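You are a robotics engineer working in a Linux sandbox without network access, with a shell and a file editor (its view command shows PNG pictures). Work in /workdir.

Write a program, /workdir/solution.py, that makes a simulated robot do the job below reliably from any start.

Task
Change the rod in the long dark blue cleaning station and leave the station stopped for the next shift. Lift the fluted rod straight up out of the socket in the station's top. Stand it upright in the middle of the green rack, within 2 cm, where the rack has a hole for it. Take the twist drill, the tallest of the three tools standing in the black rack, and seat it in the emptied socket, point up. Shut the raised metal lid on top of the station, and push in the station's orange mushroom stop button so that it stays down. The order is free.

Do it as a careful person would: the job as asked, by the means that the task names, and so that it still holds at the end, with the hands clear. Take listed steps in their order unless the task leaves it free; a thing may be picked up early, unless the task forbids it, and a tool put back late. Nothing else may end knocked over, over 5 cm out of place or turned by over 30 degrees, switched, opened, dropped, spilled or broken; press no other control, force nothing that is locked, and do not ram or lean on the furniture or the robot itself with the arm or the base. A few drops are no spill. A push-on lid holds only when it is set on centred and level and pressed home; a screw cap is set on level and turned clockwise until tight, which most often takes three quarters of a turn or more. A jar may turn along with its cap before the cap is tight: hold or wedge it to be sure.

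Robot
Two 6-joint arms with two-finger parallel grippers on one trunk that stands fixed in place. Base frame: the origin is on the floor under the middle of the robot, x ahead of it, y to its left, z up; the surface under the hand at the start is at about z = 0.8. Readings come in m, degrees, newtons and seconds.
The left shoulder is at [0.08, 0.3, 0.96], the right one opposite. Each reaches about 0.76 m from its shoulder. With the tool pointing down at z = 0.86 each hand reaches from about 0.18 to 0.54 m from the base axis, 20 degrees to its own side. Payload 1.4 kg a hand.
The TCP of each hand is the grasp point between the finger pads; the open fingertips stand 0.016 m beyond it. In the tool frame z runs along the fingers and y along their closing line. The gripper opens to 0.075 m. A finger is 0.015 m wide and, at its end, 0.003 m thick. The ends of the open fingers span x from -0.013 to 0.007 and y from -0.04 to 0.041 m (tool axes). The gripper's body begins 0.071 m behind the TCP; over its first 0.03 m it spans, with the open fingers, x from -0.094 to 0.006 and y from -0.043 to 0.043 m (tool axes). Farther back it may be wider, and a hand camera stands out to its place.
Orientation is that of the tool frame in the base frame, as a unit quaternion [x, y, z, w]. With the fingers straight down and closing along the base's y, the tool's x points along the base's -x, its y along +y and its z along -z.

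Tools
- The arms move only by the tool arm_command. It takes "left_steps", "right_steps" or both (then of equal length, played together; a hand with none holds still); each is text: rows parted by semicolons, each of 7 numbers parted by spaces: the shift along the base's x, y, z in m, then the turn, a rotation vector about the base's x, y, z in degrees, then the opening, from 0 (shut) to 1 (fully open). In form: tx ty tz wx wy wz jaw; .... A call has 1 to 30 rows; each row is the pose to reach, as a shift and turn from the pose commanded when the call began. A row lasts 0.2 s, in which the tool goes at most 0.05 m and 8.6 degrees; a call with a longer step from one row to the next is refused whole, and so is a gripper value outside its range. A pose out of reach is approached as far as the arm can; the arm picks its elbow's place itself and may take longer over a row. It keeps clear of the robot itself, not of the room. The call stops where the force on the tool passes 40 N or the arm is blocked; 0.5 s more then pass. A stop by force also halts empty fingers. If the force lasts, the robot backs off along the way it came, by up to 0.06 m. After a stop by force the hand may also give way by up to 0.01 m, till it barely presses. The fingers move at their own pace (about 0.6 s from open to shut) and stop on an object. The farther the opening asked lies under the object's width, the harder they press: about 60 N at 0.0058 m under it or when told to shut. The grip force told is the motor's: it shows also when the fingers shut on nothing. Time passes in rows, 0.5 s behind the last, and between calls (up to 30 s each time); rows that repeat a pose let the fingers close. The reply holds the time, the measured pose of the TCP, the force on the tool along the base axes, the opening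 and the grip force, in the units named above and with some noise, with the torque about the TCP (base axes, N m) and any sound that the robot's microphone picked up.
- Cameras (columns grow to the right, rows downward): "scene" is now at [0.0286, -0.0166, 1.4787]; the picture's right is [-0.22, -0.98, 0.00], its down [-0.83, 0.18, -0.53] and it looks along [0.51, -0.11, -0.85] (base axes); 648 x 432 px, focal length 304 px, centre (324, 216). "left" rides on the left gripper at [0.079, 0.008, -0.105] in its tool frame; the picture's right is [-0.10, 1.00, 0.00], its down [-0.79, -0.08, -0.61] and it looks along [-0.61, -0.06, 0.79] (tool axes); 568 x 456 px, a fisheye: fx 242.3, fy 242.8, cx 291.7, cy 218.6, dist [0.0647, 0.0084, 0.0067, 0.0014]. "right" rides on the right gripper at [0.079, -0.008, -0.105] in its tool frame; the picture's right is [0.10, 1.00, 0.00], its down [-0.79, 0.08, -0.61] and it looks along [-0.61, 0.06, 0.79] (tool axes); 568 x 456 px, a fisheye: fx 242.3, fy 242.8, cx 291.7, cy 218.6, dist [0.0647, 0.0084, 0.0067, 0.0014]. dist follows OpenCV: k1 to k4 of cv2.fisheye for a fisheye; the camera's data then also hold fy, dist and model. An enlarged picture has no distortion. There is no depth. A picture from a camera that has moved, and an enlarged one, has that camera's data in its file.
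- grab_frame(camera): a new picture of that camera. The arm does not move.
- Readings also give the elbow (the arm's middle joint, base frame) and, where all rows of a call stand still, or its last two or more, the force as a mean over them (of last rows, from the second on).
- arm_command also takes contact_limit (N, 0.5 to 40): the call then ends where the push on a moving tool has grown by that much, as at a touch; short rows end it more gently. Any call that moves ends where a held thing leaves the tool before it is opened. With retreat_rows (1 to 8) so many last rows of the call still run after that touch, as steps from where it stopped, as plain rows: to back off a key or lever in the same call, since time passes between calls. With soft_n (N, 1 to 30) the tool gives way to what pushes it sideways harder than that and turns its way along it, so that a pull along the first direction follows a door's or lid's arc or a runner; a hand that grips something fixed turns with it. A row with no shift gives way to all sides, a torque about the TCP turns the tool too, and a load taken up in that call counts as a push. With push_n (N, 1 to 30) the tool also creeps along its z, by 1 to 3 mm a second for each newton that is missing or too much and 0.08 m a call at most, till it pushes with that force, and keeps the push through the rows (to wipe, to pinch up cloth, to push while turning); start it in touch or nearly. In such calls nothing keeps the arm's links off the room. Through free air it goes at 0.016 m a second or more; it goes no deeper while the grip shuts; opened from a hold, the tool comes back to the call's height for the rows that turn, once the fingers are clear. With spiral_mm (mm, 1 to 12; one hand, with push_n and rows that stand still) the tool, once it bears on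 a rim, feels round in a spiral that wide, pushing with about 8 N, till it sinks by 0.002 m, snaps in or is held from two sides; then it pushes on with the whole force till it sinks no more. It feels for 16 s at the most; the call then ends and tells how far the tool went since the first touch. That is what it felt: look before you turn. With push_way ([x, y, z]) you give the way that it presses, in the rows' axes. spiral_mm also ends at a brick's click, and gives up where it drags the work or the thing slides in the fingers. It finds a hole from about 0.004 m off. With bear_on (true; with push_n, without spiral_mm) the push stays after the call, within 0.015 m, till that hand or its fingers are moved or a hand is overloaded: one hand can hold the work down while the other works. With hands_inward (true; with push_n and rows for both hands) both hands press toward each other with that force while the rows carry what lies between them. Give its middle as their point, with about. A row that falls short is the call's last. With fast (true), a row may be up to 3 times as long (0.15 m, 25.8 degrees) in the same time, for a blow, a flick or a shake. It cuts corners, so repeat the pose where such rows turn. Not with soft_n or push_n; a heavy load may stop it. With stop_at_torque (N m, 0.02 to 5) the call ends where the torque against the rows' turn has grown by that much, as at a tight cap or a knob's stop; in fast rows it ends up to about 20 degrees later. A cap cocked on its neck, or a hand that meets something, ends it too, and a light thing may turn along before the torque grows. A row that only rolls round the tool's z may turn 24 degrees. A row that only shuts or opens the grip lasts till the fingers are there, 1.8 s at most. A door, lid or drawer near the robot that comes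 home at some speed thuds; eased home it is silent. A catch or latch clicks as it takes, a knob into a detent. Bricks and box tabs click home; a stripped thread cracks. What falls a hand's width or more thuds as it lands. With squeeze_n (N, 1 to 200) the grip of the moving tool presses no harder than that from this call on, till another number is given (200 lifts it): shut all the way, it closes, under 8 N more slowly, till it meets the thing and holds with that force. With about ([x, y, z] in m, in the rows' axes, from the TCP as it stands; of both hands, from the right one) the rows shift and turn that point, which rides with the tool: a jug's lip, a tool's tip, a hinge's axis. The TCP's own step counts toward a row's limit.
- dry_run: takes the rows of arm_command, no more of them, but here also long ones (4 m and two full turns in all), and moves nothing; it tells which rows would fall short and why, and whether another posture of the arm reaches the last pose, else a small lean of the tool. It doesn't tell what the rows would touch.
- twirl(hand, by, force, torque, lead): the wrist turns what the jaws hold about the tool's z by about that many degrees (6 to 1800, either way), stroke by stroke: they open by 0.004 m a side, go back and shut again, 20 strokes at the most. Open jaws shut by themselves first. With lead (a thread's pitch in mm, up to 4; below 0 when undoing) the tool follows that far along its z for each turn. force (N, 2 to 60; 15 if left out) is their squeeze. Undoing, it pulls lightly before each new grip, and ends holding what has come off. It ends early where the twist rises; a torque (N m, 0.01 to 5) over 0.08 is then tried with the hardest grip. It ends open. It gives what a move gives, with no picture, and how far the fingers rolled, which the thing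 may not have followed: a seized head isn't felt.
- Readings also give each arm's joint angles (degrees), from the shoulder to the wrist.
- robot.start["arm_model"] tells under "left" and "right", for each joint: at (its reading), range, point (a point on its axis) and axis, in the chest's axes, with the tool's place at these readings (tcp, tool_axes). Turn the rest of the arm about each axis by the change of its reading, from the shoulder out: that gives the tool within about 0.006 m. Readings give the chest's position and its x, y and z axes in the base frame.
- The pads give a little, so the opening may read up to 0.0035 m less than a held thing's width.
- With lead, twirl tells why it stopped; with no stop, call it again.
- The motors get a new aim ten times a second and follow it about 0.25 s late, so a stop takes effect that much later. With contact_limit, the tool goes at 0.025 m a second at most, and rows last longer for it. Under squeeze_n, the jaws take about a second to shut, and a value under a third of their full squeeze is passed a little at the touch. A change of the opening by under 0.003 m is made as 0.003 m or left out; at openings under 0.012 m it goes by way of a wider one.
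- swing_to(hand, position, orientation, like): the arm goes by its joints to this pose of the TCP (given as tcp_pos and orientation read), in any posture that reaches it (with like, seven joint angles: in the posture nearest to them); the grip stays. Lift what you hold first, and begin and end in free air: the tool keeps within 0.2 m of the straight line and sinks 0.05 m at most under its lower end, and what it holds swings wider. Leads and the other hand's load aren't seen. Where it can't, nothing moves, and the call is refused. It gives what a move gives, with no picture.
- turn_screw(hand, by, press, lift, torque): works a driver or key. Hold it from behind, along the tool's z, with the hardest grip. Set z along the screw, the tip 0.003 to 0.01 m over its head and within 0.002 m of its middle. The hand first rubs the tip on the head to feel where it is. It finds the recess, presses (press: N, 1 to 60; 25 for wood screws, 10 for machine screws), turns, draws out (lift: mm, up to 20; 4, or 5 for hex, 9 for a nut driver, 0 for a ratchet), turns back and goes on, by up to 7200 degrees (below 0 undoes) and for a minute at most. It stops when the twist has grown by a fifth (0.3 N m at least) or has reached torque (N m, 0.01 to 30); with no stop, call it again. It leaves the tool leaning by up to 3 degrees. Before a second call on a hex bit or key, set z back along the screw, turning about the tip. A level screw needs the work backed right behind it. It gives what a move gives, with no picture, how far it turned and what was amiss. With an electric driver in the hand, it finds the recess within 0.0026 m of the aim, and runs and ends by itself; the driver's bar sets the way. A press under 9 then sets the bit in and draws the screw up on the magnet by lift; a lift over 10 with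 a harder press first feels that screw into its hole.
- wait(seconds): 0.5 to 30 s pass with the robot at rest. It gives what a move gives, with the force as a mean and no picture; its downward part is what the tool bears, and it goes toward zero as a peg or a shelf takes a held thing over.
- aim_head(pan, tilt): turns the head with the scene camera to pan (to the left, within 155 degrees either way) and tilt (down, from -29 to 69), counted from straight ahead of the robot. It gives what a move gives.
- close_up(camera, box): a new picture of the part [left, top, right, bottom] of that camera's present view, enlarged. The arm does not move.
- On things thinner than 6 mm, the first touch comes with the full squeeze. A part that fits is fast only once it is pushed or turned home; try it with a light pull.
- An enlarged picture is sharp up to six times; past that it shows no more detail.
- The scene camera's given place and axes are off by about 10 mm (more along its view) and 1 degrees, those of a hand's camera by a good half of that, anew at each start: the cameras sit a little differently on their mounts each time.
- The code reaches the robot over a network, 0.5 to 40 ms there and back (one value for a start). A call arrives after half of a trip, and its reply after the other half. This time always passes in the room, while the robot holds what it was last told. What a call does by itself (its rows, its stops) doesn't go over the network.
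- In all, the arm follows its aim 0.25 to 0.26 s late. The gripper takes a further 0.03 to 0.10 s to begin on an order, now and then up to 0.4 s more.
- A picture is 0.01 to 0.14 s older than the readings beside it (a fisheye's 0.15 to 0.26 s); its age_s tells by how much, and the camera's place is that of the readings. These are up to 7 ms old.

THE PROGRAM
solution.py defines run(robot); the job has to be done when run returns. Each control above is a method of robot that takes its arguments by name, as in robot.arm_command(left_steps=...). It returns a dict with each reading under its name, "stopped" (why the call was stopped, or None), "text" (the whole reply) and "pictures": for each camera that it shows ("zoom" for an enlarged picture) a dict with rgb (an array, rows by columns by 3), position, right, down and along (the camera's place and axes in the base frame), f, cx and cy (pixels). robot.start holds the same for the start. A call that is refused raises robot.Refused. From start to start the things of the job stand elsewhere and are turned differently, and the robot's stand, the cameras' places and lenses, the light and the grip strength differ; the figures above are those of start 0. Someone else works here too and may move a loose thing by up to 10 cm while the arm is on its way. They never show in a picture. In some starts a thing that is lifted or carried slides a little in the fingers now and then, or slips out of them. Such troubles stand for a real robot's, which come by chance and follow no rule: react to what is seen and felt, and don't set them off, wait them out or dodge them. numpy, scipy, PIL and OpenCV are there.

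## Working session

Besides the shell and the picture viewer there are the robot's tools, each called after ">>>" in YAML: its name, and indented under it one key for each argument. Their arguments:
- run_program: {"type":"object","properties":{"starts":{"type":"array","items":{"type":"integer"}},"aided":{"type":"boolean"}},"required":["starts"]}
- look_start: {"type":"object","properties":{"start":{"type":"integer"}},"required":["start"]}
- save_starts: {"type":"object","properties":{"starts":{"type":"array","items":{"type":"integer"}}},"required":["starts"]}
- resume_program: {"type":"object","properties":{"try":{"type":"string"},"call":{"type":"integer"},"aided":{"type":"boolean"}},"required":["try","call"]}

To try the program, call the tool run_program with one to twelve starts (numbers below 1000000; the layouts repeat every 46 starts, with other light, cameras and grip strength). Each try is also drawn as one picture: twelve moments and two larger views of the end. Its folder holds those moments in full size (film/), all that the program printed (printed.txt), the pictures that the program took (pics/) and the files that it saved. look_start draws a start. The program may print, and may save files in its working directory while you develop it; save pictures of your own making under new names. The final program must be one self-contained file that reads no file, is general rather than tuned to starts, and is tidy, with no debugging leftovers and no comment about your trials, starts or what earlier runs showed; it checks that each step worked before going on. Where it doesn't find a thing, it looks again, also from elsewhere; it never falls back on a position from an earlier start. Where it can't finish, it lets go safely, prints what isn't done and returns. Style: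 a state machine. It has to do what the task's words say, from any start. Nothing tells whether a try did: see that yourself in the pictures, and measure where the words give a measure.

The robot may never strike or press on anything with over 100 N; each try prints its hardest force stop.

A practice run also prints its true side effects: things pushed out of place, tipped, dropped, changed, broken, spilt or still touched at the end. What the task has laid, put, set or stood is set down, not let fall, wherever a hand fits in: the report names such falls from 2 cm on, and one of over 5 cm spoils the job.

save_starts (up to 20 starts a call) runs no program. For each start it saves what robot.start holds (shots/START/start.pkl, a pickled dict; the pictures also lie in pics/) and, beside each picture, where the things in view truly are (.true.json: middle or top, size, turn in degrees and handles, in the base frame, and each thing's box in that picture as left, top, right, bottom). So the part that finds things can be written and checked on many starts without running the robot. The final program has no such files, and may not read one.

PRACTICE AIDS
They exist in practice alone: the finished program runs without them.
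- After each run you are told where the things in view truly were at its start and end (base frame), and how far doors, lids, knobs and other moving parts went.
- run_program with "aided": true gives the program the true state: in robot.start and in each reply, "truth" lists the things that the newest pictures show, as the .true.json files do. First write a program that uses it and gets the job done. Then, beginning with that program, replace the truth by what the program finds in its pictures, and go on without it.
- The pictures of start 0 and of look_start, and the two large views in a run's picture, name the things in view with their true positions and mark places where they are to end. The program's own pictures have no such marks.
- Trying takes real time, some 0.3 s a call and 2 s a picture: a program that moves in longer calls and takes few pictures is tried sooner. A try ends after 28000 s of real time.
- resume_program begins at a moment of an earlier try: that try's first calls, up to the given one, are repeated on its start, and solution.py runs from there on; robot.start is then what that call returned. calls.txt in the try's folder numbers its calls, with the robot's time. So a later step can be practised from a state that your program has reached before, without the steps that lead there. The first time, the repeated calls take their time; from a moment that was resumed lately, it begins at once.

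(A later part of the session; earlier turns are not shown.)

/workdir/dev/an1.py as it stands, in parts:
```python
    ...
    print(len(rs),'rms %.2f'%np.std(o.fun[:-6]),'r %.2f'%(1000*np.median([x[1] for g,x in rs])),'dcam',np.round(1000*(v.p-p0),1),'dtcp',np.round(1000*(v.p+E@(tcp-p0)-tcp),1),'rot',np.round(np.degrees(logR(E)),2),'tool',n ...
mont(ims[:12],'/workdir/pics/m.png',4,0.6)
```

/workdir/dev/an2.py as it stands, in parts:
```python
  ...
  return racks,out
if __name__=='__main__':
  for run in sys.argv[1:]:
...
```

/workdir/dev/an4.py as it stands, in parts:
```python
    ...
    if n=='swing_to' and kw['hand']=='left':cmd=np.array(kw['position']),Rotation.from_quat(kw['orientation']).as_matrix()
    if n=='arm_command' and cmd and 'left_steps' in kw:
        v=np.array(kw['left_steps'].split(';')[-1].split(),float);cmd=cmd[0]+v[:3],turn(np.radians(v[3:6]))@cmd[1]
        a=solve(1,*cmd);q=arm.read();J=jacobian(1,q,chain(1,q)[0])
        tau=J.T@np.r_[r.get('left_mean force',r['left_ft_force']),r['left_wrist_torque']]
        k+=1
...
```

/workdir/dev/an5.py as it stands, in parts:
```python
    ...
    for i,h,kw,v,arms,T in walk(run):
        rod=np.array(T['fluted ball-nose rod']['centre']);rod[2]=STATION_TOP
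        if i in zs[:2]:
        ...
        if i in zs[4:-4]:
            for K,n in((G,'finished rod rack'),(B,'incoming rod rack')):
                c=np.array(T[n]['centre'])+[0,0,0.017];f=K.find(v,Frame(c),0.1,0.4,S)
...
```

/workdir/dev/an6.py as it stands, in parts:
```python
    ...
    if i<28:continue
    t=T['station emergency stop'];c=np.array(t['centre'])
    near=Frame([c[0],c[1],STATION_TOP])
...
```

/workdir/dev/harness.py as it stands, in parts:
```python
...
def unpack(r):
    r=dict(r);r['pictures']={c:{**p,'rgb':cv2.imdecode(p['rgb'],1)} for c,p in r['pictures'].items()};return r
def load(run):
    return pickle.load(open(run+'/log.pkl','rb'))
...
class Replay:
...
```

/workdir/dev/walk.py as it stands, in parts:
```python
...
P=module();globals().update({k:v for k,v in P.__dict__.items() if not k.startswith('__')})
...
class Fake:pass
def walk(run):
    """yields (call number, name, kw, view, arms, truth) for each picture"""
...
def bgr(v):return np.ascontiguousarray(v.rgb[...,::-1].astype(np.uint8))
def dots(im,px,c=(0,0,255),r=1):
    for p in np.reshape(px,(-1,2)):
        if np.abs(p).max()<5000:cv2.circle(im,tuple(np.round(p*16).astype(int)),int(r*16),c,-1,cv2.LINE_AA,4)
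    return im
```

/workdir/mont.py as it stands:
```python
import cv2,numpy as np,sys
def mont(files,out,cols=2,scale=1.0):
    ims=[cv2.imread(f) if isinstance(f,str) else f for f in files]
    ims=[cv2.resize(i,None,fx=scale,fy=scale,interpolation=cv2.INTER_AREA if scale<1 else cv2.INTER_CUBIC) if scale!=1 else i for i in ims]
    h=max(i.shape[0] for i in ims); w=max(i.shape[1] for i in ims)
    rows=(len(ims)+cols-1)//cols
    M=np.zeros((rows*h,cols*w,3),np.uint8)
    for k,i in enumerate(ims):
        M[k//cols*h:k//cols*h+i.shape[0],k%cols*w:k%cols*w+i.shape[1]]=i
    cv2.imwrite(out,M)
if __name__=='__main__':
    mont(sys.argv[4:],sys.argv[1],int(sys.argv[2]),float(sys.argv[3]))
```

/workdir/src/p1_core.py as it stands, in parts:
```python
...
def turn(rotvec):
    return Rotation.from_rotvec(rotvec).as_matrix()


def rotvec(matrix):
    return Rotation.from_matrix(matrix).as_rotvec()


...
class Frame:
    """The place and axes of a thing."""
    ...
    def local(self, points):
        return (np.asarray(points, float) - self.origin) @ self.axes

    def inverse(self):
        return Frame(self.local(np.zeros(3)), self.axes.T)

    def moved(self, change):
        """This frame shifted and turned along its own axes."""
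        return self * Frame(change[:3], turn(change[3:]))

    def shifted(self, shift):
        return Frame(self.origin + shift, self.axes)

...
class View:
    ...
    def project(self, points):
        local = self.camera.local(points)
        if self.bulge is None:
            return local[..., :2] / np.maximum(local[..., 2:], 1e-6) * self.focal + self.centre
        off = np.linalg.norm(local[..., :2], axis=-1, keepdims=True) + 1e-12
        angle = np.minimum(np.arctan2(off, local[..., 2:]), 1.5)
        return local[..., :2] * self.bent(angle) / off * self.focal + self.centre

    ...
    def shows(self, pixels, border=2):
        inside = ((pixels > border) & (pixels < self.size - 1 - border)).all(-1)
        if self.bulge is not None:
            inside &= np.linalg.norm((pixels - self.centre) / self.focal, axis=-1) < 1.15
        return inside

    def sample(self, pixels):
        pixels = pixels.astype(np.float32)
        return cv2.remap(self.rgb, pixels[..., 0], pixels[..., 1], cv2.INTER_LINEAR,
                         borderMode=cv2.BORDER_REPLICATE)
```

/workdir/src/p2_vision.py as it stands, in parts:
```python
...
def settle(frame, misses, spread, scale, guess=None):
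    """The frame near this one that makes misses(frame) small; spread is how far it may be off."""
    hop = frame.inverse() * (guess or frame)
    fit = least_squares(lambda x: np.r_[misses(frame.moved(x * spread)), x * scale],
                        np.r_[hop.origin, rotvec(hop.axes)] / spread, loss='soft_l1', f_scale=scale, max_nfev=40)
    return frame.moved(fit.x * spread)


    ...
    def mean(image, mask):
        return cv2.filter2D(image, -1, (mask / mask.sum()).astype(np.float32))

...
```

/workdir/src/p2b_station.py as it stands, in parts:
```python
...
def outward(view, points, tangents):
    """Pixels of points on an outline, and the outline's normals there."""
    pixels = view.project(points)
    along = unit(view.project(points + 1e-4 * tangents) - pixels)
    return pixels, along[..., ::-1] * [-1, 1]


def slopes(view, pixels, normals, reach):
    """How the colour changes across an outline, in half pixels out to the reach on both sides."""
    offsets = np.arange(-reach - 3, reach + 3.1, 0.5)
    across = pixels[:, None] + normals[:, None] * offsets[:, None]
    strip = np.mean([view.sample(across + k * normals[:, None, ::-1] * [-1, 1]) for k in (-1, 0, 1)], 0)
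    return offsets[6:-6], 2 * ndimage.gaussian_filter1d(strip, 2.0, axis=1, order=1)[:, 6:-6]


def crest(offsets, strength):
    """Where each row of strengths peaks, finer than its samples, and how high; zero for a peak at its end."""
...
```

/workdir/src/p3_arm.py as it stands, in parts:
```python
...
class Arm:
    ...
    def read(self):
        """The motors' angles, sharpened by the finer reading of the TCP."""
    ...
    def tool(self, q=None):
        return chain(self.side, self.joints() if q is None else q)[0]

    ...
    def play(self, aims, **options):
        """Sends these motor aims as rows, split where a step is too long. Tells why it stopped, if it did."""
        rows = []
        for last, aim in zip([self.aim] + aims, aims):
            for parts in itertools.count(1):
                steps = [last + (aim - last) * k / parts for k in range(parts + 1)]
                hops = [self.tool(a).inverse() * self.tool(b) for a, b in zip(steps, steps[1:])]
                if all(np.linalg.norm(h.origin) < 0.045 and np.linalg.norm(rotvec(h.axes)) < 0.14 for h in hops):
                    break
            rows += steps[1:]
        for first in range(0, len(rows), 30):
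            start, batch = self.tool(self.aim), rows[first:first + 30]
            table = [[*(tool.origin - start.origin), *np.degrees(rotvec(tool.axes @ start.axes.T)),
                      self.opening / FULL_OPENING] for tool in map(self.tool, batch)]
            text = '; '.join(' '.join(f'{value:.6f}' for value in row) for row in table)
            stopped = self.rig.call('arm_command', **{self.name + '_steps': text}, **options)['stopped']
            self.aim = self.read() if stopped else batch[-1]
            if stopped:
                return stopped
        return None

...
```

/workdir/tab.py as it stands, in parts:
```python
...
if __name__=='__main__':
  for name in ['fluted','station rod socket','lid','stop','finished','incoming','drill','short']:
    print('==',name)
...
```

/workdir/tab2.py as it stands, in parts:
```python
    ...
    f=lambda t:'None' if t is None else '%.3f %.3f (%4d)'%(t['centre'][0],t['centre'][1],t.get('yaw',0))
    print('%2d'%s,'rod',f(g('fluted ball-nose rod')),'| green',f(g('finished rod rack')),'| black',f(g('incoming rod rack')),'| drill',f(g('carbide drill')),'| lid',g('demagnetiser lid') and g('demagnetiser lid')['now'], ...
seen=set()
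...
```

View /workdir/runs/016_start8/film.png

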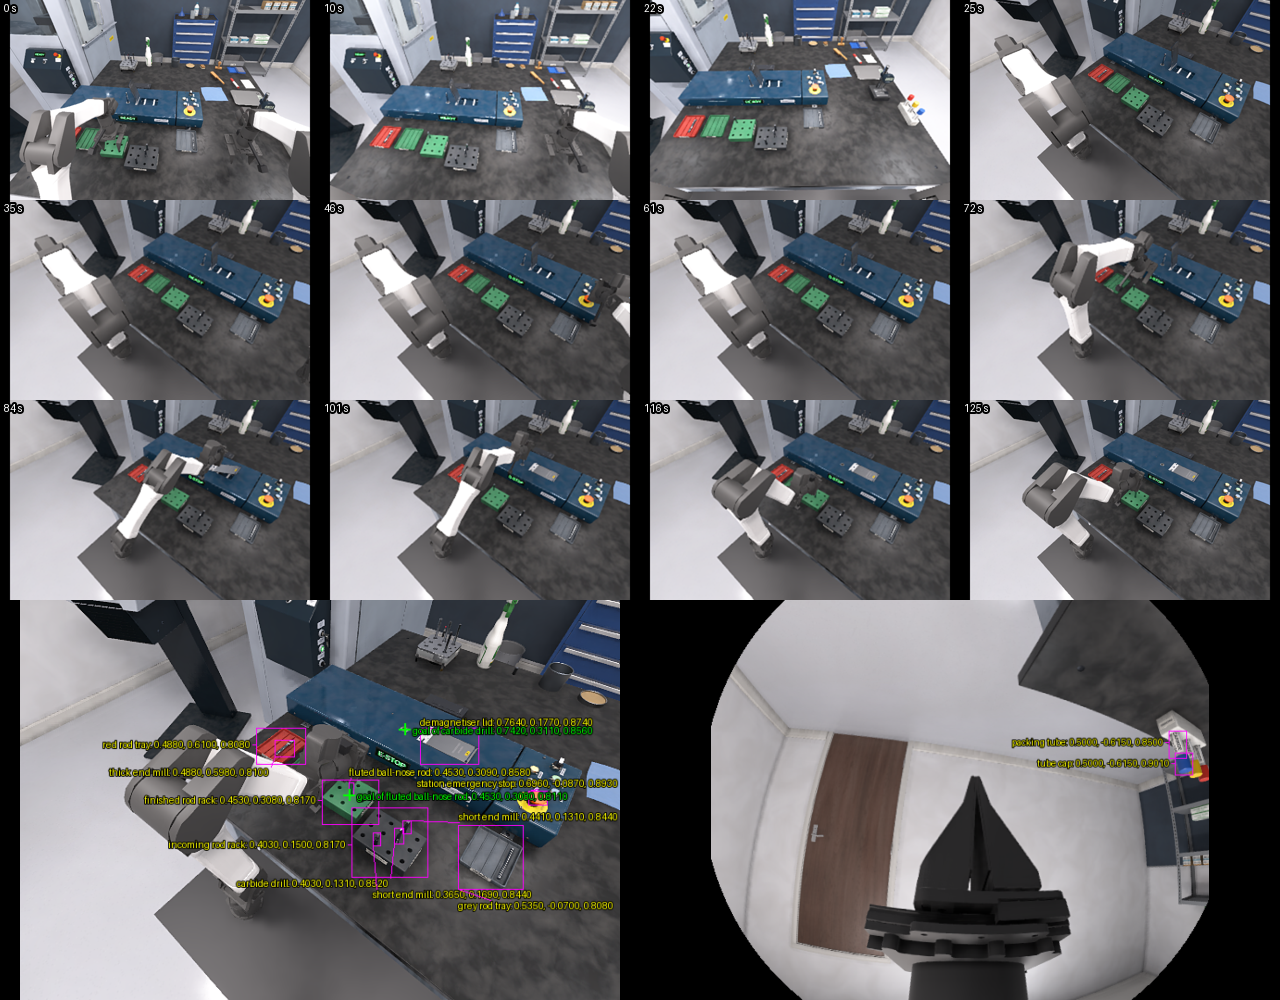

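```bash
cd /workdir/dev; python3 - <<'E'
from walk import *
st,log=load('/workdir/runs/016_start8')
rig=Fake();rig.robot=Fake();rig.robot.start=unpack(st);rig.readings=dict(st);a=Arm(rig,'left')
for i,(n,kw,r) in enumerate(log):
    if i+1>=52 and n=='arm_command':
        rig.readings.update(r)
        print(i+1,r['clock'],r['stopped'],np.degrees(a.read()).round(2),r['left_tcp_pos'],r['left_ft_force'],r['left_grip_width'],kw['left_steps'].split(';')[-1][:32])
ims=[]
for i,h,kw,v,arms,T in walk('/workdir/runs/016_start8'):
    if i>=60:
        im=bgr(v);cv2.putText(im,str(i),(5,25),0,0.8,(0,255,255),2);ims.append(im)
mont(ims[:12],'/workdir/pics/m.png',4,0.75);mont(ims[12:24],'/workdir/pics/m2.png',4,0.75)
E
```

```text
53 78.4 None [  0.63  35.49  95.19 -32.5   -0.71   0.2 ] [0.6897, 0.3092, 0.983] [-3.9, 1.0, 0.5] 0.0  0.085787 -0.005835 -0.032575 -0
54 80.2 None [ -0.07  46.02  77.1  -25.2   -0.91   0.1 ] [0.7399, 0.3019, 0.983] [-8.8, 0.1, 0.0] 0.0  0.046409 -0.006589 -0.004915 -0
55 82.2 None [ -4.33  46.42  76.57 -24.81  -1.09  -0.  ] [0.7393, 0.2518, 0.9812] [-6.4, 1.4, 0.2] 0.0  0.000828 -0.051979 -0.002982 -0
56 84.0 None [ -7.13  48.39  75.67 -26.21  -0.89  -0.1 ] [0.741, 0.2174, 0.9714] [-1.8, -0.1, 1.1] 0.0  0.001711 -0.032499 -0.006282 -0
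57 85.3 None [ -8.28  49.28  75.42 -26.29  -0.9    0.1 ] [0.7402, 0.2037, 0.9634] [-5.3, 1.9, 1.2] 0.0  -0.000888 -0.013175 -0.010206 0
58 87.0 None [ -4.47  33.94  97.09 -32.4   -0.91   0.3 ] [0.6809, 0.2543, 0.9839] [5.9, -0.5, -1.4] 0.0  -0.061205 0.055318 0.034668 -0.
59 89.8 None [ -4.63  34.01  97.06 -32.32  -0.89   0.3 ] [0.6808, 0.2526, 0.9831] [0.1, -0.2, -0.3] 0.0352  0.000000 0.000000 0.000000 0.00
60 91.3 None [ 0.93 42.13 77.21 -8.8  -0.91 -0.1 ] [0.7095, 0.3131, 0.9625] [-5.8, -0.3, -0.7] 0.0352  0.030706 0.058570 -0.035488 -0.
62 93.1 None [ 0.77 53.4  58.49 -1.81 -0.99  0.1 ] [0.7521, 0.3123, 0.9579] [-8.7, 0.6, -0.5] 0.0352  0.041835 -0.002926 -0.005952 0.
64 94.2 None [ 0.73 53.9  60.9  -4.9  -0.41  0.2 ] [0.7518, 0.3101, 0.9441] [0.3, -0.5, 2.3] 0.0352  -0.002323 -0.004019 -0.018958 -
66 95.3 None [ 0.71 53.84 62.01 -4.6   0.1   0.6 ] [0.7478, 0.3087, 0.9349] [3.5, -0.3, 0.0] 0.0352  -0.002739 -0.001590 0.008689 0.
68 96.5 None [ 0.7  53.82 61.77 -4.43  0.2   0.7 ] [0.7482, 0.3084, 0.9364] [-2.3, 0.1, -1.7] 0.0352  0.002300 -0.000137 0.009462 -0.
70 97.6 None [ 0.69 53.76 60.9  -4.39  0.2   0.4 ] [0.7507, 0.308, 0.9438] [4.3, 0.8, -2.1] 0.0352  0.001789 -0.000531 0.007515 -0.
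72 99.5 None [ 0.73 53.76 60.9  -4.39  0.49  0.4 ] [0.7507, 0.3077, 0.9438] [3.4, -0.1, -0.5] 0.008  0.000000 0.000000 0.000000 0.00
74 100.6 None [ 0.72 53.74 60.67 -4.03  0.5   0.5 ] [0.7507, 0.3076, 0.9446] [-0.2, -1.0, -2.3] 0.008  -0.000341 -0.000003 0.007511 0.
76 101.7 None [ 0.69 53.14 59.04 -1.78  0.5   0.4 ] [0.7506, 0.3072, 0.9564] [0.2, 0.4, -3.8] 0.008  0.000411 -0.001078 0.014138 -0.
78 102.7 None [ 0.74 53.12 57.81 -0.3   0.39  0.4 ] [0.7508, 0.3081, 0.9611] [2.2, 0.8, -3.7] 0.008  -0.000112 0.001053 0.005439 0.1
80 103.8 None [ 0.74 53.04 55.79  2.88  0.41  0.4 ] [0.7492, 0.308, 0.9667] [0.2, -0.7, -3.1] 0.008  0.000024 -0.000047 0.009960 -0.
82 105.5 None [ 0.74 36.39 79.21 -3.09  0.79  0.4 ] [0.6886, 0.3062, 0.9881] [5.9, 0.2, -0.3] 0.008  -0.060350 -0.001736 0.013203 -0
84 109.7 None [  2.11 -11.84 143.33 -19.28   1.2    1.  ] [0.4547, 0.3118, 0.9695] [3.4, -1.0, -0.3] 0.008  -0.234292 0.007267 -0.029606 0.
86 111.2 None [  2.11  -5.53 149.54 -31.58   1.5    1.  ] [0.4522, 0.3109, 0.9275] [-0.4, -0.1, 1.7] 0.008  -0.000701 -0.002259 -0.047566 -
90 112.3 None [  2.11  -3.16 151.1  -36.31   1.5    1.  ] [0.4533, 0.3109, 0.9184] [-0.6, 0.4, 2.6] 0.008  -0.000316 0.000050 -0.011876 -0
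94 113.3 None [  2.29  -2.08 151.08 -38.2    3.1    1.4 ] [0.4569, 0.3079, 0.9183] [-1.9, -0.7, 0.9] 0.008  0.005136 -0.002201 0.002584 0.2
96 114.3 None [  2.07  -2.1  150.96 -38.02   2.91   1.5 ] [0.4572, 0.307, 0.9186] [-0.7, -0.1, -0.7] 0.008  0.000856 0.000055 0.004196 0.20
98 115.2 None [  2.11  -2.08 150.93 -37.98   2.8    1.3 ] [0.4572, 0.3075, 0.9185] [-1.5, -0.5, 0.3] 0.008  0.000320 0.001095 0.000412 -0.3
100 116.2 None [  2.2   -0.93 151.5  -40.31   2.8    1.6 ] [0.4584, 0.3084, 0.9157] [0.8, 0.4, 2.3] 0.008  -0.005709 -0.000072 -0.015276 0
102 117.2 None [  2.23  -0.28 151.69 -41.1    2.89   1.6 ] [0.4586, 0.3084, 0.913] [0.9, 0.2, 1.8] 0.008  -0.001244 -0.000864 -0.005593 -
104 118.1 None [  2.1    0.59 152.24 -42.72   2.9    1.6 ] [0.4584, 0.3074, 0.9096] [-0.5, 0.5, 1.1] 0.008  0.001121 -0.000278 -0.001354 -0
106 119.1 None [  2.09   2.46 152.97 -45.28   2.81   1.4 ] [0.458, 0.3074, 0.9019] [1.2, 0.1, -0.7] 0.008  -0.000174 0.000728 -0.005930 -0
108 120.0 None [  2.18   4.26 153.35 -47.29   2.81   1.4 ] [0.4583, 0.3081, 0.895] [1.7, 0.0, 1.6] 0.008  -0.000095 0.000189 -0.005954 0.
110 121.0 None [  2.17   5.44 153.95 -49.71   2.91   1.6 ] [0.4588, 0.3079, 0.8923] [-1.6, 0.2, 4.8] 0.008  -0.000075 -0.000145 -0.005944 0
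112 123.2 None [  2.14   5.43 153.92 -49.72   2.88   1.5 ] [0.459, 0.3077, 0.8926] [-0.3, -0.2, 0.0] 0.03  0.000000 0.000000 0.000000 0.00
113 124.9 None [  2.2   -6.13 148.55 -33.32   2.9    1.6 ] [0.4613, 0.3082, 0.9448] [0.3, 0.3, -2.6] 0.03  0.005924 0.000167 0.062218 0.06
```

View /workdir/pics/m.png

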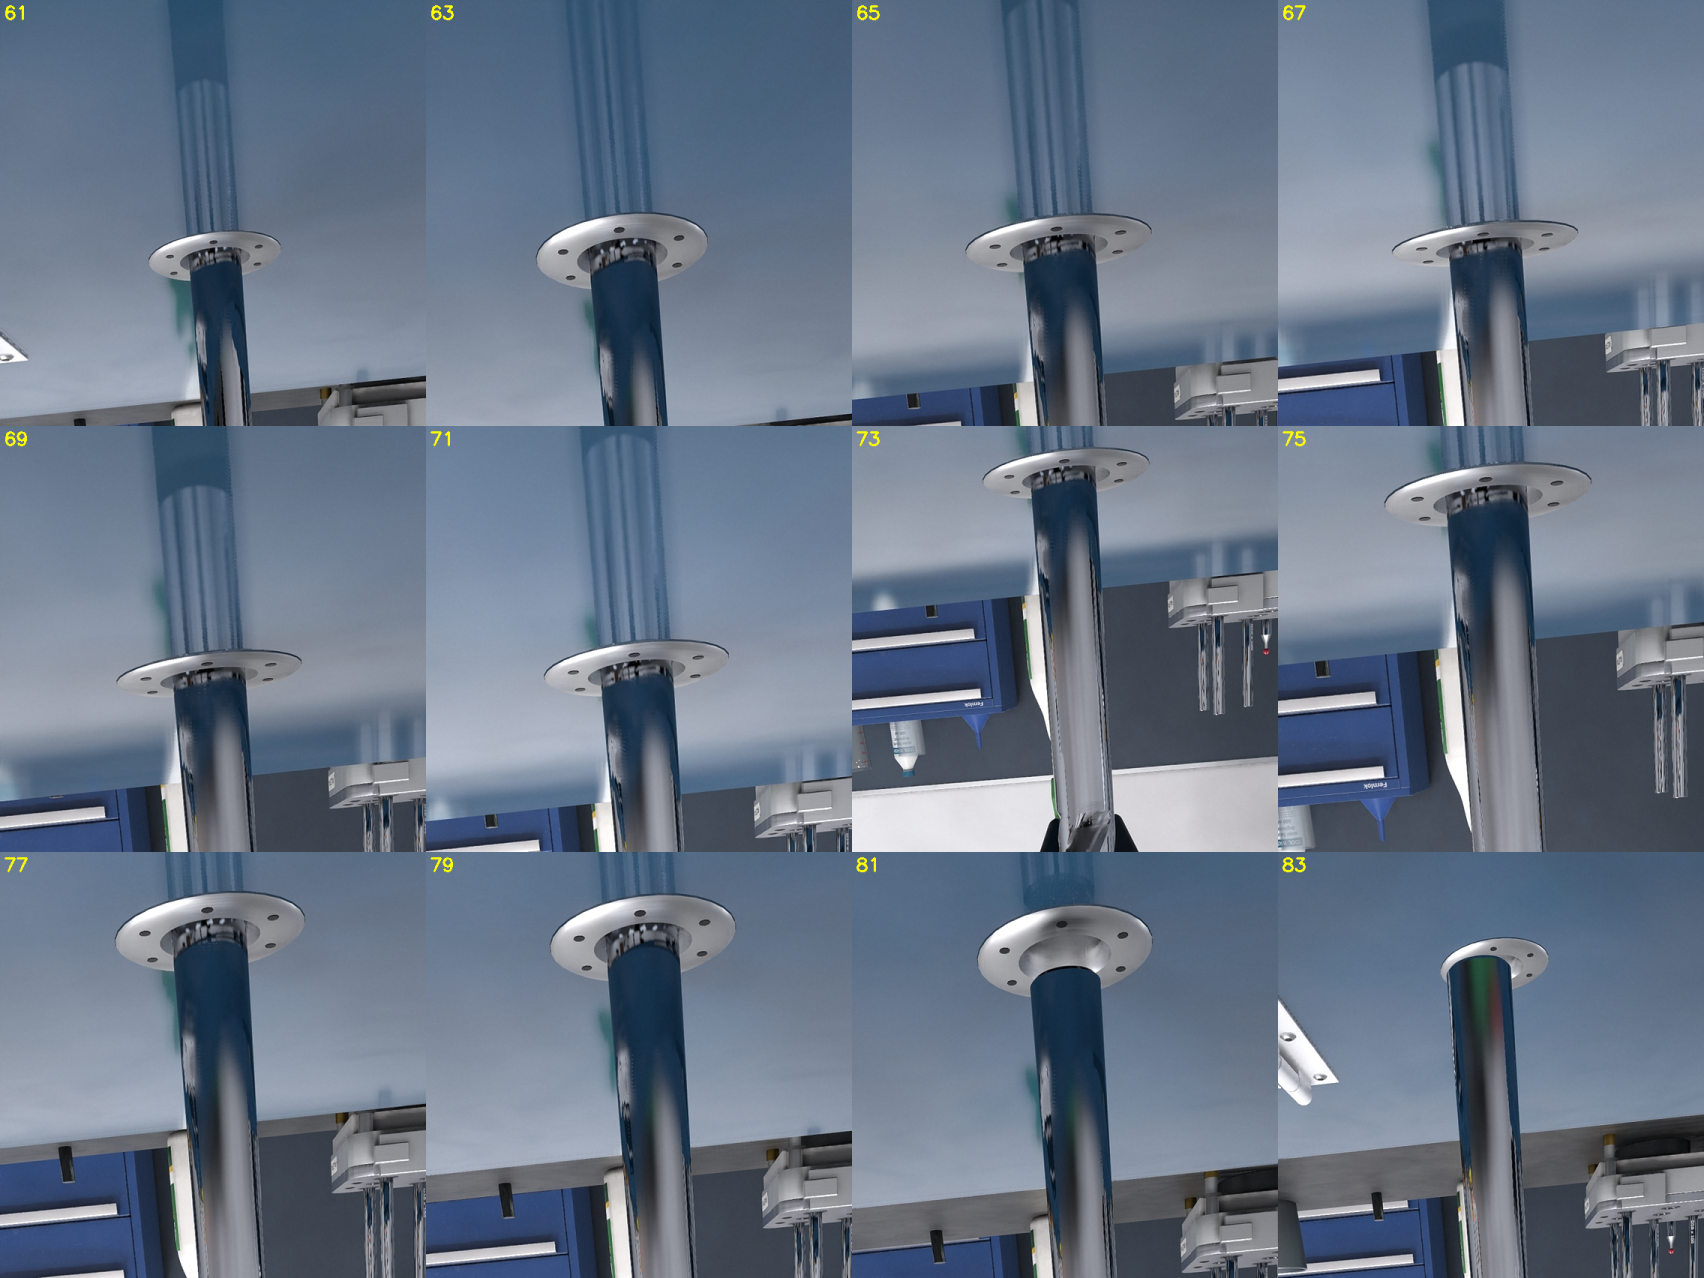

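View /workdir/pics/m2.png

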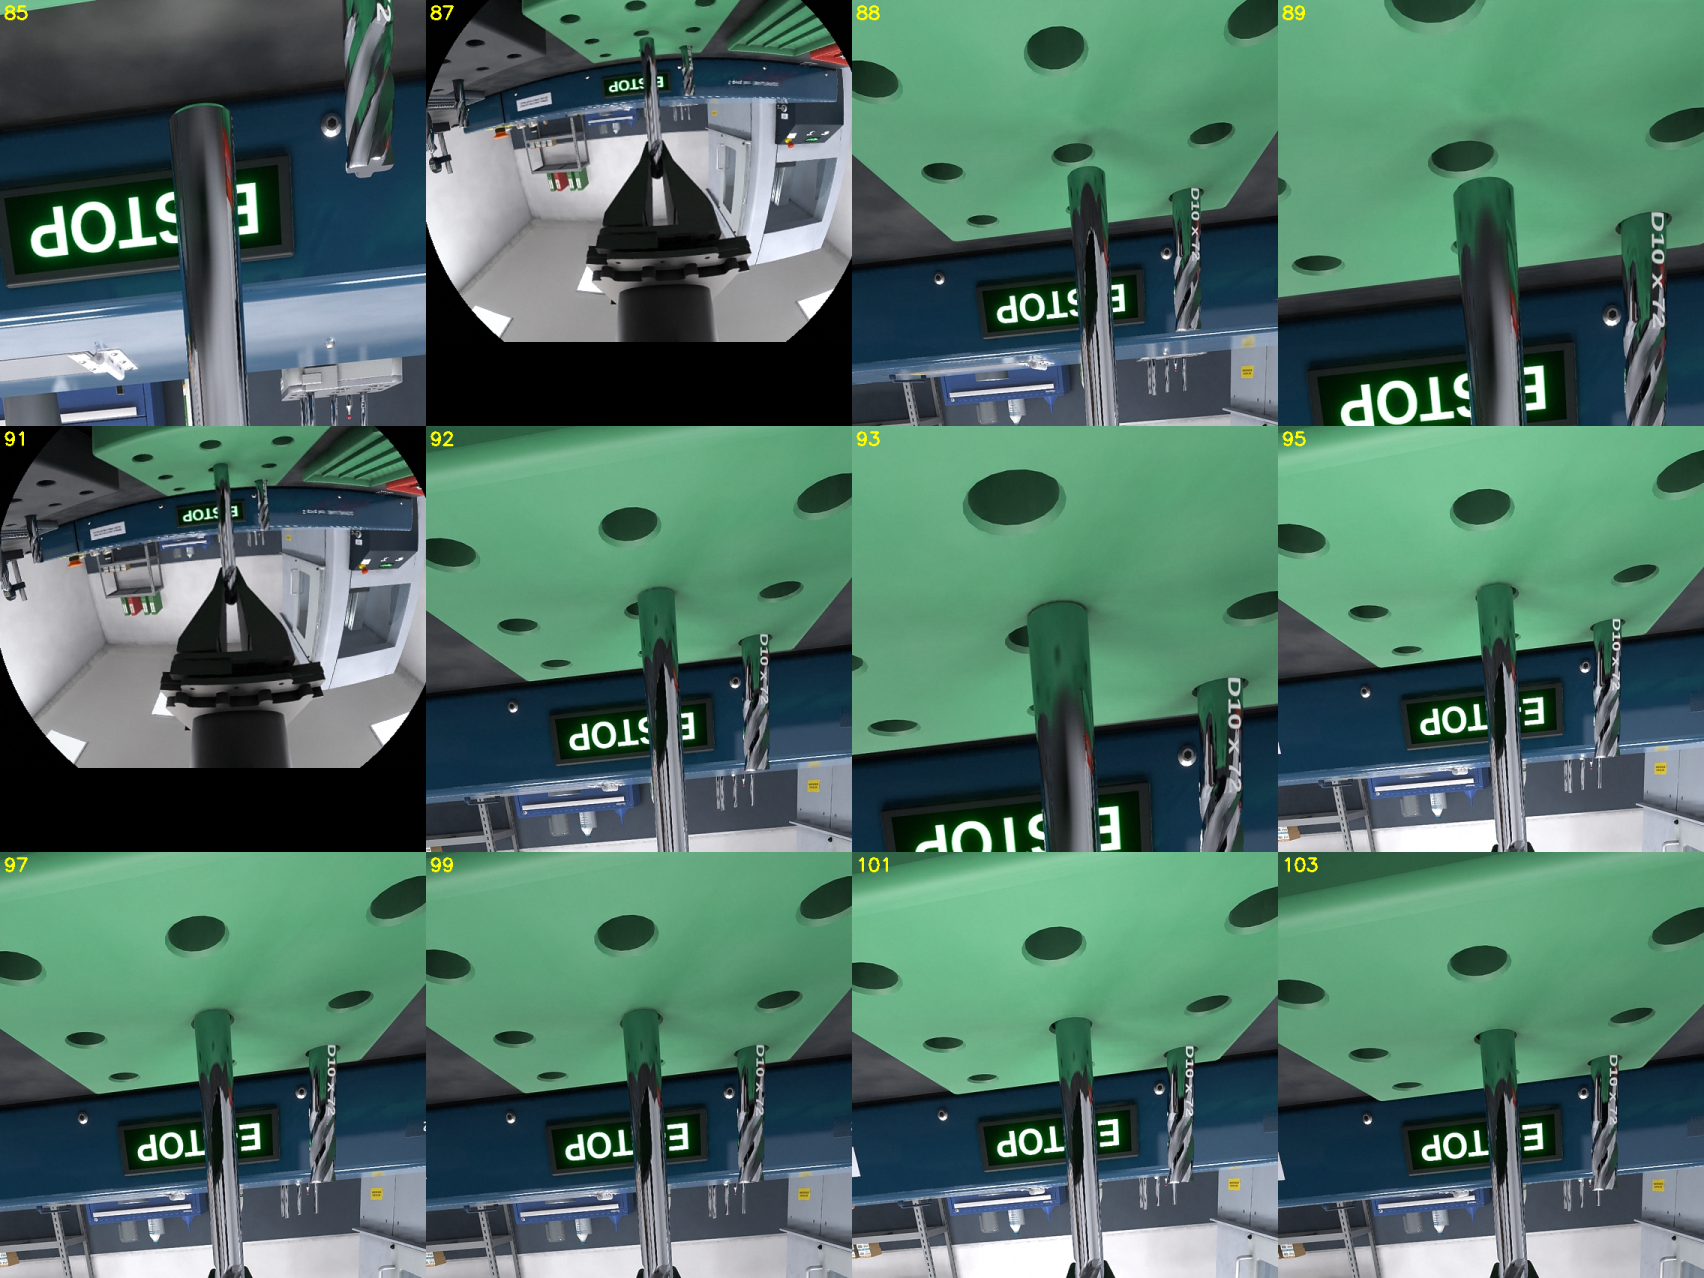

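```bash
cd /workdir/dev; python3 - <<'E'
from walk import *
st,log=load('/workdir/runs/016_start8')
rig=Fake();rig.robot=Fake();rig.robot.start=unpack(st);rig.readings=dict(st);a=Arm(rig,'left');b=Arm(rig,'right')
for i,(n,kw,r) in enumerate(log):
    if r.get('stopped'):print(i+1,n,r['text'],kw)
    if 24<i+1<40 and n=='arm_command':
        rig.readings.update(r)
        print(i+1,r['clock'],r['stopped'],np.degrees(b.read()).round(2),r['right_tcp_pos'],r['right_ft_force'],r['right_grip_width'],kw.get('right_steps','').split(';')[-1][:62])
E
cat ../runs/016_start8/printed.txt
```

```text
25 28.8 None [-80.22 -20.79 115.93  49.92  -0.09   0.4 ] [0.1076, -0.5731, 1.0224] [1.0, -2.5, 1.7] 0.0  0.000000 0.000000 0.000000 0.000000 0.000000 0.000000 0.00000
26 34.8 None [ 18.96 -19.64 115.    50.53  -0.38  -0.31] [0.3237, -0.2085, 1.0219] [-0.4, -0.9, -0.3] 0.0  0.218671 0.365382 0.001285 -0.171658 0.198592 99.906626 0.000
27 37.9 None [19.1  20.82 86.24 18.13 -0.1   0.1 ] [0.567, -0.124, 1.0178] [-6.2, -1.1, -1.5] 0.0  0.246742 0.085222 -0.006021 7.013558 -19.869313 -0.533321 0.0
30 40.8 None [18.06 54.95 48.62 21.15 -1.39  1.7 ] [0.6865, -0.0901, 0.9395] [-8.6, -1.6, -2.1] 0.0  0.116362 0.032718 -0.083474 2.111903 1.519772 -0.903575 0.000
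32 43.3 None [17.71 55.23 53.19 14.88 -1.6   1.7 ] [0.6916, -0.092, 0.9215] [2.1, 1.7, 2.9] 0.0  0.000711 -0.005791 -0.031703 -0.480524 0.032278 0.225553 0.00
33 44.2 None [17.74 55.08 53.69 14.4  -1.61  1.7 ] [0.6913, -0.0918, 0.9208] [-4.7, -1.5, 2.5] 0.0  -0.011547 -0.001265 -0.013217 -0.896456 3.281024 -0.218559 0.
34 45.1 None [17.75 55.28 53.29 15.   -1.51  1.7 ] [0.6908, -0.0921, 0.9197] [0.9, -0.3, 4.3] 0.0  -0.015808 -0.004983 -0.030211 -1.683115 5.280655 0.005511 0.0
35 arm_command clock: 46.4
left_tcp_pos: [0.1075, 0.5759, 1.0174]
left_orientation: [-0.619, 0.729, 0.187, 0.223]
left_ft_force: [0.1, 0.0, -0.5]
left_wrist_torque: [-0.01, -0.02, -0.03]
left_grip_width: 0.0752
left_finger_force: 0.0
left_joint angles: [-80.2, -19.4, 0.0, 115.8, 49.7, 90.1, 0.4]
left_elbow: [0.0489, 0.2332, 1.2089]
right_tcp_pos: [0.6916, -0.0908, 0.9189]
right_orientation: [-0.129, 0.87, 0.093, 0.466]
right_ft_force: [0.5, -0.8, 1.2]
right_wrist_torque: [0.04, -0.11, 0.0]
right_grip_width: 0.0
right_finger_force: 0.0
right_joint angles: [17.8, 55.4, 0.0, 53.4, 14.4, 88.4, 1.8]
right_elbow: [0.2857, -0.2271, 1.1101]
right joints allow a turn about the tool's z of: [110.0, -120.0]
chest position: [0.0, 0.0001, 0.9602]
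chest axes: [[1.0, 0.0, 0.0], [0.0, 1.0, 0.0], [0.0, 0.0, 1.0]]
head pan, tilt: [39.8, 54.4]
heard: click
stops so far: 1, the hardest at 40 N
stopped in row 2 (right hand): the force on the tool passed its limit at 40 N (the readings are from after the stop); the commanded pose is now the measured one {'right_steps': '-0.008582 -0.002709 -0.014421 -0.841703 2.640281 0.002608 0.000000; -0.017588 -0.005555 -0.028362 -1.683506 5.280530 0.005113 0.000000'}
35 46.4 stopped in row 2 (right hand): the force on the tool passed its limit at 40 N (the readings are from after the stop); the commanded pose is now the measured one [17.81 55.42 53.43 14.42 -1.6   1.8 ] [0.6916, -0.0908, 0.9189] [0.5, -0.8, 1.2] 0.0  -0.017588 -0.005555 -0.028362 -1.683506 5.280530 0.005113 0.0
36 47.7 None [17.74 55.57 53.23 15.44 -1.51  1.6 ] [0.6896, -0.0927, 0.9156] [-4.9, -1.6, 1.8] 0.0  -0.002357 -0.004310 -0.016084 -0.881526 1.989225 0.181916 0.0
37 49.0 None [17.64 55.87 47.1  23.32 -1.61  1.5 ] [0.6856, -0.095, 0.934] [-10.9, -2.4, -1.5] 0.0  0.001516 -0.000136 0.034854 0.057084 -0.191657 -0.053453 0.00
39 51.7 None [17.51 28.05 86.03 13.94 -1.7   1.3 ] [0.5869, -0.1275, 0.9652] [5.2, 2.2, 0.4] 0.0  -0.100761 -0.031621 0.040055 -0.162385 0.517441 0.000000 0.00
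```

```bash
cd /workdir/dev; cat > rep.py <<'E'
from walk import *
import builtins,traceback
def replay(run,hook=None):
    r=Replay('/workdir/runs/'+run);P.print=lambda *a:builtins.print(r.i,*a)
    job=P.Job(r);state=job.begin
    try:
        while state:
            name=state.__name__;state=state()
            if hook:hook(job,name,r)
    except (End,Trouble) as e:
        print('END',e)
        if hook:hook(job,'end',r)
    return job,r
if __name__=='__main__':
    def hook(job,name,r):
        print(name,r.i)
        if job.socket:
            T=r.truth
            print('  socket',job.socket.origin-T['station rod socket']['top'],job.socket.up,'green',job.green.frame.origin-T['finished rod rack']['centre'],'black',job.black.frame.origin-T['incoming rod rack']['centre'])
        print('  ',[(a.mount*1000).round(1) for a in job.arms],[np.degrees(a.bias).round(1) for a in job.arms])
    for run in sys.argv[1:]:replay(run,hook)
E
python3 rep.py 016_start1 016_start8 | grep -v DBG
```

```text
begin 14
   [array([ 3. ,  1.3, -0.2]), array([-0.8, -3.4, -1.9])] [array([0., 0., 0., 0., 0., 0.]), array([0., 0., 0., 0., 0., 0.])]
survey 22
  socket [-0.0173  0.0204  0.0215] [0. 0. 1.] green [-0.0089  0.0106  0.0188] black [-0.0075  0.0111  0.0136]
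   [array([ 3. ,  1.3, -0.2]), array([-0.8, -3.4, -1.9])] [array([0., 0., 0., 0., 0., 0.]), array([0., 0., 0., 0., 0., 0.])]
press_button 40
  socket [-0.0173  0.0204  0.0215] [0. 0. 1.] green [-0.0089  0.0106  0.0188] black [-0.0075  0.0111  0.0136]
   [array([ 3. ,  1.3, -0.2]), array([-0.8, -3.4, -1.9])] [array([0., 0., 0., 0., 0., 0.]), array([ 0. , -0.3, -0.1,  3.3, -0.5,  0.7])]
inspect 48
  socket [-0.0173  0.0204  0.0215] [0. 0. 1.] green [0.0127 0.0054 0.0156] black [0.0138 0.0074 0.0172]
   [array([ 3. ,  1.3, -0.2]), array([-0.8, -3.4, -1.9])] [array([ 0. ,  0.3, -0.8, -0.8, -1.2,  0.7]), array([ 0. , -0.3, -0.1,  3.3, -0.5,  0.7])]
END the left arm cannot reach [ 0.747 -0.024  0.971]
end 55
  socket [0.0206 0.0065 0.0187] [ 0.0053 -0.0013  1.    ] green [0.0127 0.0054 0.0156] black [0.0138 0.0074 0.0172]
   [array([ 3. ,  1.3, -0.2]), array([-0.8, -3.4, -1.9])] [array([ 0. , -0.2, -0.5, -1.1, -1.2,  0.7]), array([ 0. , -0.3, -0.1,  3.3, -0.5,  0.7])]
begin 14
   [array([-0. , -7.8, -5.6]), array([ 0.6, -6. ,  6.9])] [array([0., 0., 0., 0., 0., 0.]), array([0., 0., 0., 0., 0., 0.])]
survey 24
  socket [-0.0288 -0.0016  0.0215] [0. 0. 1.] green [ 0.0028 -0.0021 -0.0028] black [ 0.0047 -0.0025 -0.0011]
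   [array([-0. , -7.8, -5.6]), array([ 0.6, -6. ,  6.9])] [array([0., 0., 0., 0., 0., 0.]), array([0., 0., 0., 0., 0., 0.])]
press_button 41
  socket [-0.0288 -0.0016  0.0215] [0. 0. 1.] green [ 0.0028 -0.0021 -0.0028] black [ 0.0047 -0.0025 -0.0011]
   [array([-0. , -7.8, -5.6]), array([ 0.6, -6. ,  6.9])] [array([0., 0., 0., 0., 0., 0.]), array([ 0. , -0.6, -0.3,  1.1,  1.3, -1.9])]
inspect 48
  socket [-0.0288 -0.0016  0.0215] [0. 0. 1.] green [ 0.0053 -0.0012  0.0164] black [ 0.0051 -0.0041  0.017 ]
   [array([-0. , -7.8, -5.6]), array([ 0.6, -6. ,  6.9])] [array([ 0. , -0.1, -0.1, -0.2,  0.9, -0.5]), array([ 0. , -0.6, -0.3,  1.1,  1.3, -1.9])]
shut_lid 58
  socket [ 0.0125 -0.0028  0.021 ] [0.0073 0.0012 1.    ] green [ 0.0053 -0.0012  0.0164] black [ 0.0051 -0.0041  0.017 ]
   [array([-0. , -7.8, -5.6]), array([ 0.6, -6. ,  6.9])] [array([ 0. , -0.2, -0. , -0.4,  1.2, -0. ]), array([ 0. , -0.6, -0.3,  1.1,  1.3, -1.9])]
take_rod 113
  socket [ 0.0101 -0.0057  0.0256] [-0.0005  0.0006  1.    ] green [ 0.0053 -0.0012  0.0164] black [ 0.0051 -0.0041  0.017 ]
   [array([-0. , -7.8, -5.6]), array([ 0.6, -6. ,  6.9])] [array([ 0. , -0.2, -0. , -0.4,  1.2, -0. ]), array([ 0. , -0.6, -0.3,  1.1,  1.3, -1.9])]
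```

```bash
cd /workdir/dev; cat > an7.py <<'E'
from rep import *
for run in sys.argv[1:]:
    obs=[]
    orig=P.Arm.learn
    def learn(self,frame,height):
        obs.append((self,self.read(),self.tool().inverse()*frame,frame.origin.copy()));return orig(self,frame,height)
    P.Arm.learn=learn
    job,r=replay(run);P.Arm.learn=orig
    T=r.truth
    cands=[np.r_[T[k]['centre'][:2],z] for k,z in(('finished rod rack',RACK_TOP),('incoming rod rack',RACK_TOP),('fluted ball-nose rod',STATION_TOP),('station emergency stop',STATION_TOP))]+[np.r_[T['station rod socket']['top'][:2],STATION_TOP]]
    O=[]
    for a,q,h,o in obs:
        t=min(cands,key=lambda c:np.linalg.norm(c-o));f=a.tool(q)*h
        print(a.name,np.degrees(q).round(1),'raw err',(1000*(f.origin-t)).round(1),'tilt',np.degrees(f.up[:2]).round(2),'in tool',h.origin)
        if a.name=='left':O.append((a,q,h,t))
    def res(x):
        out=[]
        for a,q,h,t in O:
            f=a.tool(q+x[:6])*Frame(x[6:9],turn(x[9:12]))*h
            out+=list((f.origin-t)/0.001)+list(f.up[:2]/0.005)
        return np.r_[out,x[:6]/np.radians(2),x[6:9]/0.003,x[9:]/0.01]
    s=least_squares(res,np.zeros(12));print(np.degrees(s.x[:6]).round(2),(1000*s.x[6:9]).round(1),np.degrees(s.x[9:]).round(2),s.fun[:-12].round(1))
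E
python3 an7.py 016_start1 016_start8 | grep -v DBG
```

```text
END the left arm cannot reach [ 0.747 -0.024  0.971]
right [-1.7 14.9 94.2 16.1 -0.1 -0.1] raw err [ 9.3 -3.  13.7] tilt [-3.37  1.03] in tool [ 0.0241 -0.0218  0.1838]
left [-52.5  29.8  68.9  50.9  -0.1  -0.3] raw err [ 3.4  7.6 -3.3] tilt [1.9  0.06] in tool [0.0644 0.0069 0.1371]
left [-36.8 -20.1 122.   47.6   1.6  -0.4] raw err [-0.2  5.1 -6.6] tilt [2.07 0.14] in tool [0.0716 0.0072 0.1425]
left [-17.9  32.9  69.   23.4   1.2  -0.9] raw err [  9.    0.9 -16. ] tilt [2.39 0.58] in tool [ 0.0426 -0.0056  0.2072]
[-0.24 -1.12  2.98 -3.35 -0.13  0.68] [ -3.2  -7.3 -12. ] [-0.78 -0.14  0.26] [ 0.9  2.2  5.7 -0.3  2.  -0.8  0.8 -1.9 -0.   0.4  3.9 -2.9 -3.5  1.5 -0.5]
right [19.1 20.8 86.2 18.1 -0.1  0.1] raw err [ 2.2  7.5 -4. ] tilt [ 0.34 -2.44] in tool [ 0.0381 -0.0013  0.1964]
left [-23.3   5.6 104.7  39.1   0.3   0.2] raw err [ 4.9  0.4 -1.1] tilt [ 0.  -0.9] in tool [0.0688 0.0012 0.1124]
left [  0.9   9.6 100.5  39.8  -0.4   0.6] raw err [ 3.2  4.2 -2.3] tilt [ 0.47 -1.32] in tool [0.0662 0.0026 0.1128]
left [ 1.1 22.  85.5 17.3 -0.5  0.7] raw err [ 9.6  4.7 -5.5] tilt [ 1.09 -0.59] in tool [ 0.0326 -0.0017  0.2041]
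[ 0.19 -1.6   2.99 -2.05  1.11  0.15] [-2.5  0.9 -5.7] [ 0.19  0.05 -0.01] [-0.9 -0.6  0.6 -0.5  1.1 -1.5  0.8 -0.1 -0.5 -1.   2.5  0.1 -0.1  1.7  0. ]
```

```bash
cd /workdir; cat > src/p2c_rod.py <<'E'
ROD_RADIUS, ROD_LENGTH, DRILL_LENGTH, FLUTES = 0.005, 0.1, 0.089, 0.048


def rod_outline(eye, length):
    """Points on both flanks of a rod's shank and round the near side of its foot, and their tangents."""
    toward, aside = np.arctan2(eye[1], eye[0]), np.arccos(ROD_RADIUS / np.hypot(eye[0], eye[1]))
    heights = np.linspace(0.0015, length - FLUTES, 28)
    angles = toward + np.r_[np.repeat([aside, -aside], 28), np.linspace(-0.9, 0.9, 12)]
    points = np.c_[ROD_RADIUS * np.cos(angles), ROD_RADIUS * np.sin(angles), np.r_[heights, heights, np.zeros(12)]]
    return points, np.vstack([np.tile(UP, (56, 1)), np.cross(UP, points[56:]) / ROD_RADIUS])


def edges(view, way):
    """The picture with the strength of its colour's change along a way in place of its colours."""
    across, down = (ndimage.gaussian_filter(view.rgb, (1.2, 1.2, 0), order=order) for order in ((0, 1, 0), (1, 0, 0)))
    other = copy.copy(view)
    strength = np.linalg.norm((across * way[0] + down * way[1]) / (view.rgb.max(-1, keepdims=True) + 40), axis=-1)
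    other.rgb = (strength / (strength + 0.04)).astype(np.float32)
    return other


def fit_rod(view, frame, length, play):
    """Fits a rod between the fingers to its outline. Gives its foot's frame and the share of the outline seen.

    The frame's y is the fingers' closing line; play is how far the rod may have slid and swung between them.
    """
    points, tangents = rod_outline(frame.local(view.camera.origin), length)
    normals = outward(view, frame(points), tangents @ frame.axes.T)[1]
    flanks, foot = edges(view, normals[0]), edges(view, normals[62])
    grid = np.stack(np.meshgrid(np.linspace(-play, play, 2 * int(play / 0.0015) + 1), np.arange(-12, 13) * 0.00015,
                                np.linspace(-play, play, 5) / 3, np.arange(-4, 5) * 0.00025), -1).reshape(-1, 4)
    part = points[:56:2, 2] / length
    shifts = np.stack([grid[:, :1] * (1 - part) + grid[:, 2:3] * part, grid[:, 1:2] + grid[:, 3:] * part], -1)
    score = np.concatenate([flanks.sample(view.project(frame(points[:56:2] + some @ np.eye(2, 3)))).mean(1)
                            for some in np.array_split(shifts, len(shifts) // 5000 + 1)])
    x, y, top, lean = grid[np.argmax(score - 0.02 * np.abs(grid / [0.005, 0.001, 0.003, 0.001]).sum(1))]
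    fitted = frame.moved(np.array([x, y, 0, -lean / length, (top - x) / length, 0]))
    drops = np.arange(-play, play, 0.0001)[:, None, None] * UP
    corners = np.array([[*points[k, :2], height] for k in (0, 28) for height in np.arange(0.001, 0.005, 0.0005)])
    above, below = (flanks.sample(view.project(fitted(corners * [1, 1, way] + drops))).mean(1) for way in (1, -1))
    score = foot.sample(view.project(fitted(points[56:] + drops))).mean(1) + above - below
    fitted = fitted.shifted(fitted.axes @ drops[np.argmax(score - 8 * np.abs(drops[:, 0, 2])), 0])
    grip = Frame([0, 0, length])
    spread = np.array([play / 8, 0.001, play, 0.01, play / length, 1e-4])
    for window in (2.5, 2):
        points, tangents = rod_outline(fitted.local(view.camera.origin), length)
        pixels, normals = outward(view, fitted(points), tangents @ fitted.axes.T)
        offsets, change = slopes(view, pixels, normals, window)
        offset, strength = crest(offsets, np.linalg.norm(change, axis=-1))
        seen = view.shows(pixels) & (strength > 2.0)
        found = pixels + normals * offset[:, None]

        def misses(top):
            return np.sum((view.project(top(points - length * UP)) - found) * normals, 1)[seen]

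        fitted = settle(frame * grip, misses, spread, 0.4, fitted * grip) * grip.inverse()
    good = np.zeros(len(points), bool)
    good[seen] = np.abs(misses(fitted * grip)) < 0.8
    return fitted, min(good[:28].mean(), good[28:56].mean(), good[56:].mean())
E
sed -i '1d' src/p4_plan.py; head -3 src/p4_plan.py
cat > dev/an8.py <<'E'
from rep import *
views={}
orig=P.Arm.look
def look(self,*a,**k):
    v=orig(self,*a,**k);views[self.rig.robot.i]=(v,self.tool());return v
P.Arm.look=look
job,r=replay(sys.argv[1]);ims=[]
for i,(v,tool) in views.items():
    if not 81<=i<=93 or v.bulge is not None:continue
    f0=tool*job.held
    for play in (0.005,0.02):
        t=time.time();f,share=fit_rod(v,f0,ROD_LENGTH,play);d=f0.inverse()*f
        print(i,round(v.focal[0]),play,(1000*d.origin).round(2),np.degrees(rotvec(d.axes)).round(2),round(share,2),round(time.time()-t,2))
    ims.append(dots(bgr(v),v.project(f(rod_outline(f.local(v.camera.origin),ROD_LENGTH)[0]))))
mont(ims,'/workdir/pics/m.png',4,0.8)
E
cd dev; python3 an8.py 016_start8 | grep -v DBG
```

```text
GRIP_BELOW_TOP = 0.012

# Balls (x, y, z, radius in the tool frame) that cover the camera, its stalk and the gripper's underside.
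81 1004 0.005 [-2.32 -0.22  3.93] [ 0.14 -1.74 -0.  ] 0.54 0.16
81 1004 0.02 [-1.98 -0.23  3.9 ] [ 0.09 -3.13 -0.  ] 0.61 0.23
83 918 0.005 [ 0.67 -0.25  2.8 ] [ 0.77 -0.34  0.  ] 0.36 0.15
83 918 0.02 [ 0.62 -0.25  2.81] [ 0.78 -0.14  0.  ] 0.36 0.2
85 918 0.005 [ 7.6  -1.09  0.61] [ 0.  -4.4  0. ] 0.46 0.14
85 918 0.02 [ 5.5  -0.93  1.18] [ 0.22 -1.62  0.  ] 0.46 0.17
88 543 0.005 [-1.21 -0.84  3.3 ] [ 0.23  0.68 -0.  ] 0.5 0.12
88 543 0.02 [-1.38 -0.85  3.4 ] [ 0.16  0.25 -0.  ] 0.5 0.17
89 869 0.005 [-2.12 -0.91  3.71] [ 0.02 -0.55  0.  ] 0.43 0.13
89 869 0.02 [12.02 -1.66 -1.47] [ 0.12 -3.77  0.  ] 0.18 0.2
92 530 0.005 [-1.9  -0.4   3.21] [ 0.2  1.3 -0. ] 0.54 0.14
92 530 0.02 [-2.12 -0.36  3.12] [ 0.41  3.65 -0.  ] 0.46 0.19
93 869 0.005 [-2.53 -0.43  3.5 ] [ 0.07  0.81 -0.  ] 0.46 0.13
93 869 0.02 [-2.33 -0.43  3.54] [ 0.07 -0.67  0.  ] 0.46 0.19
```

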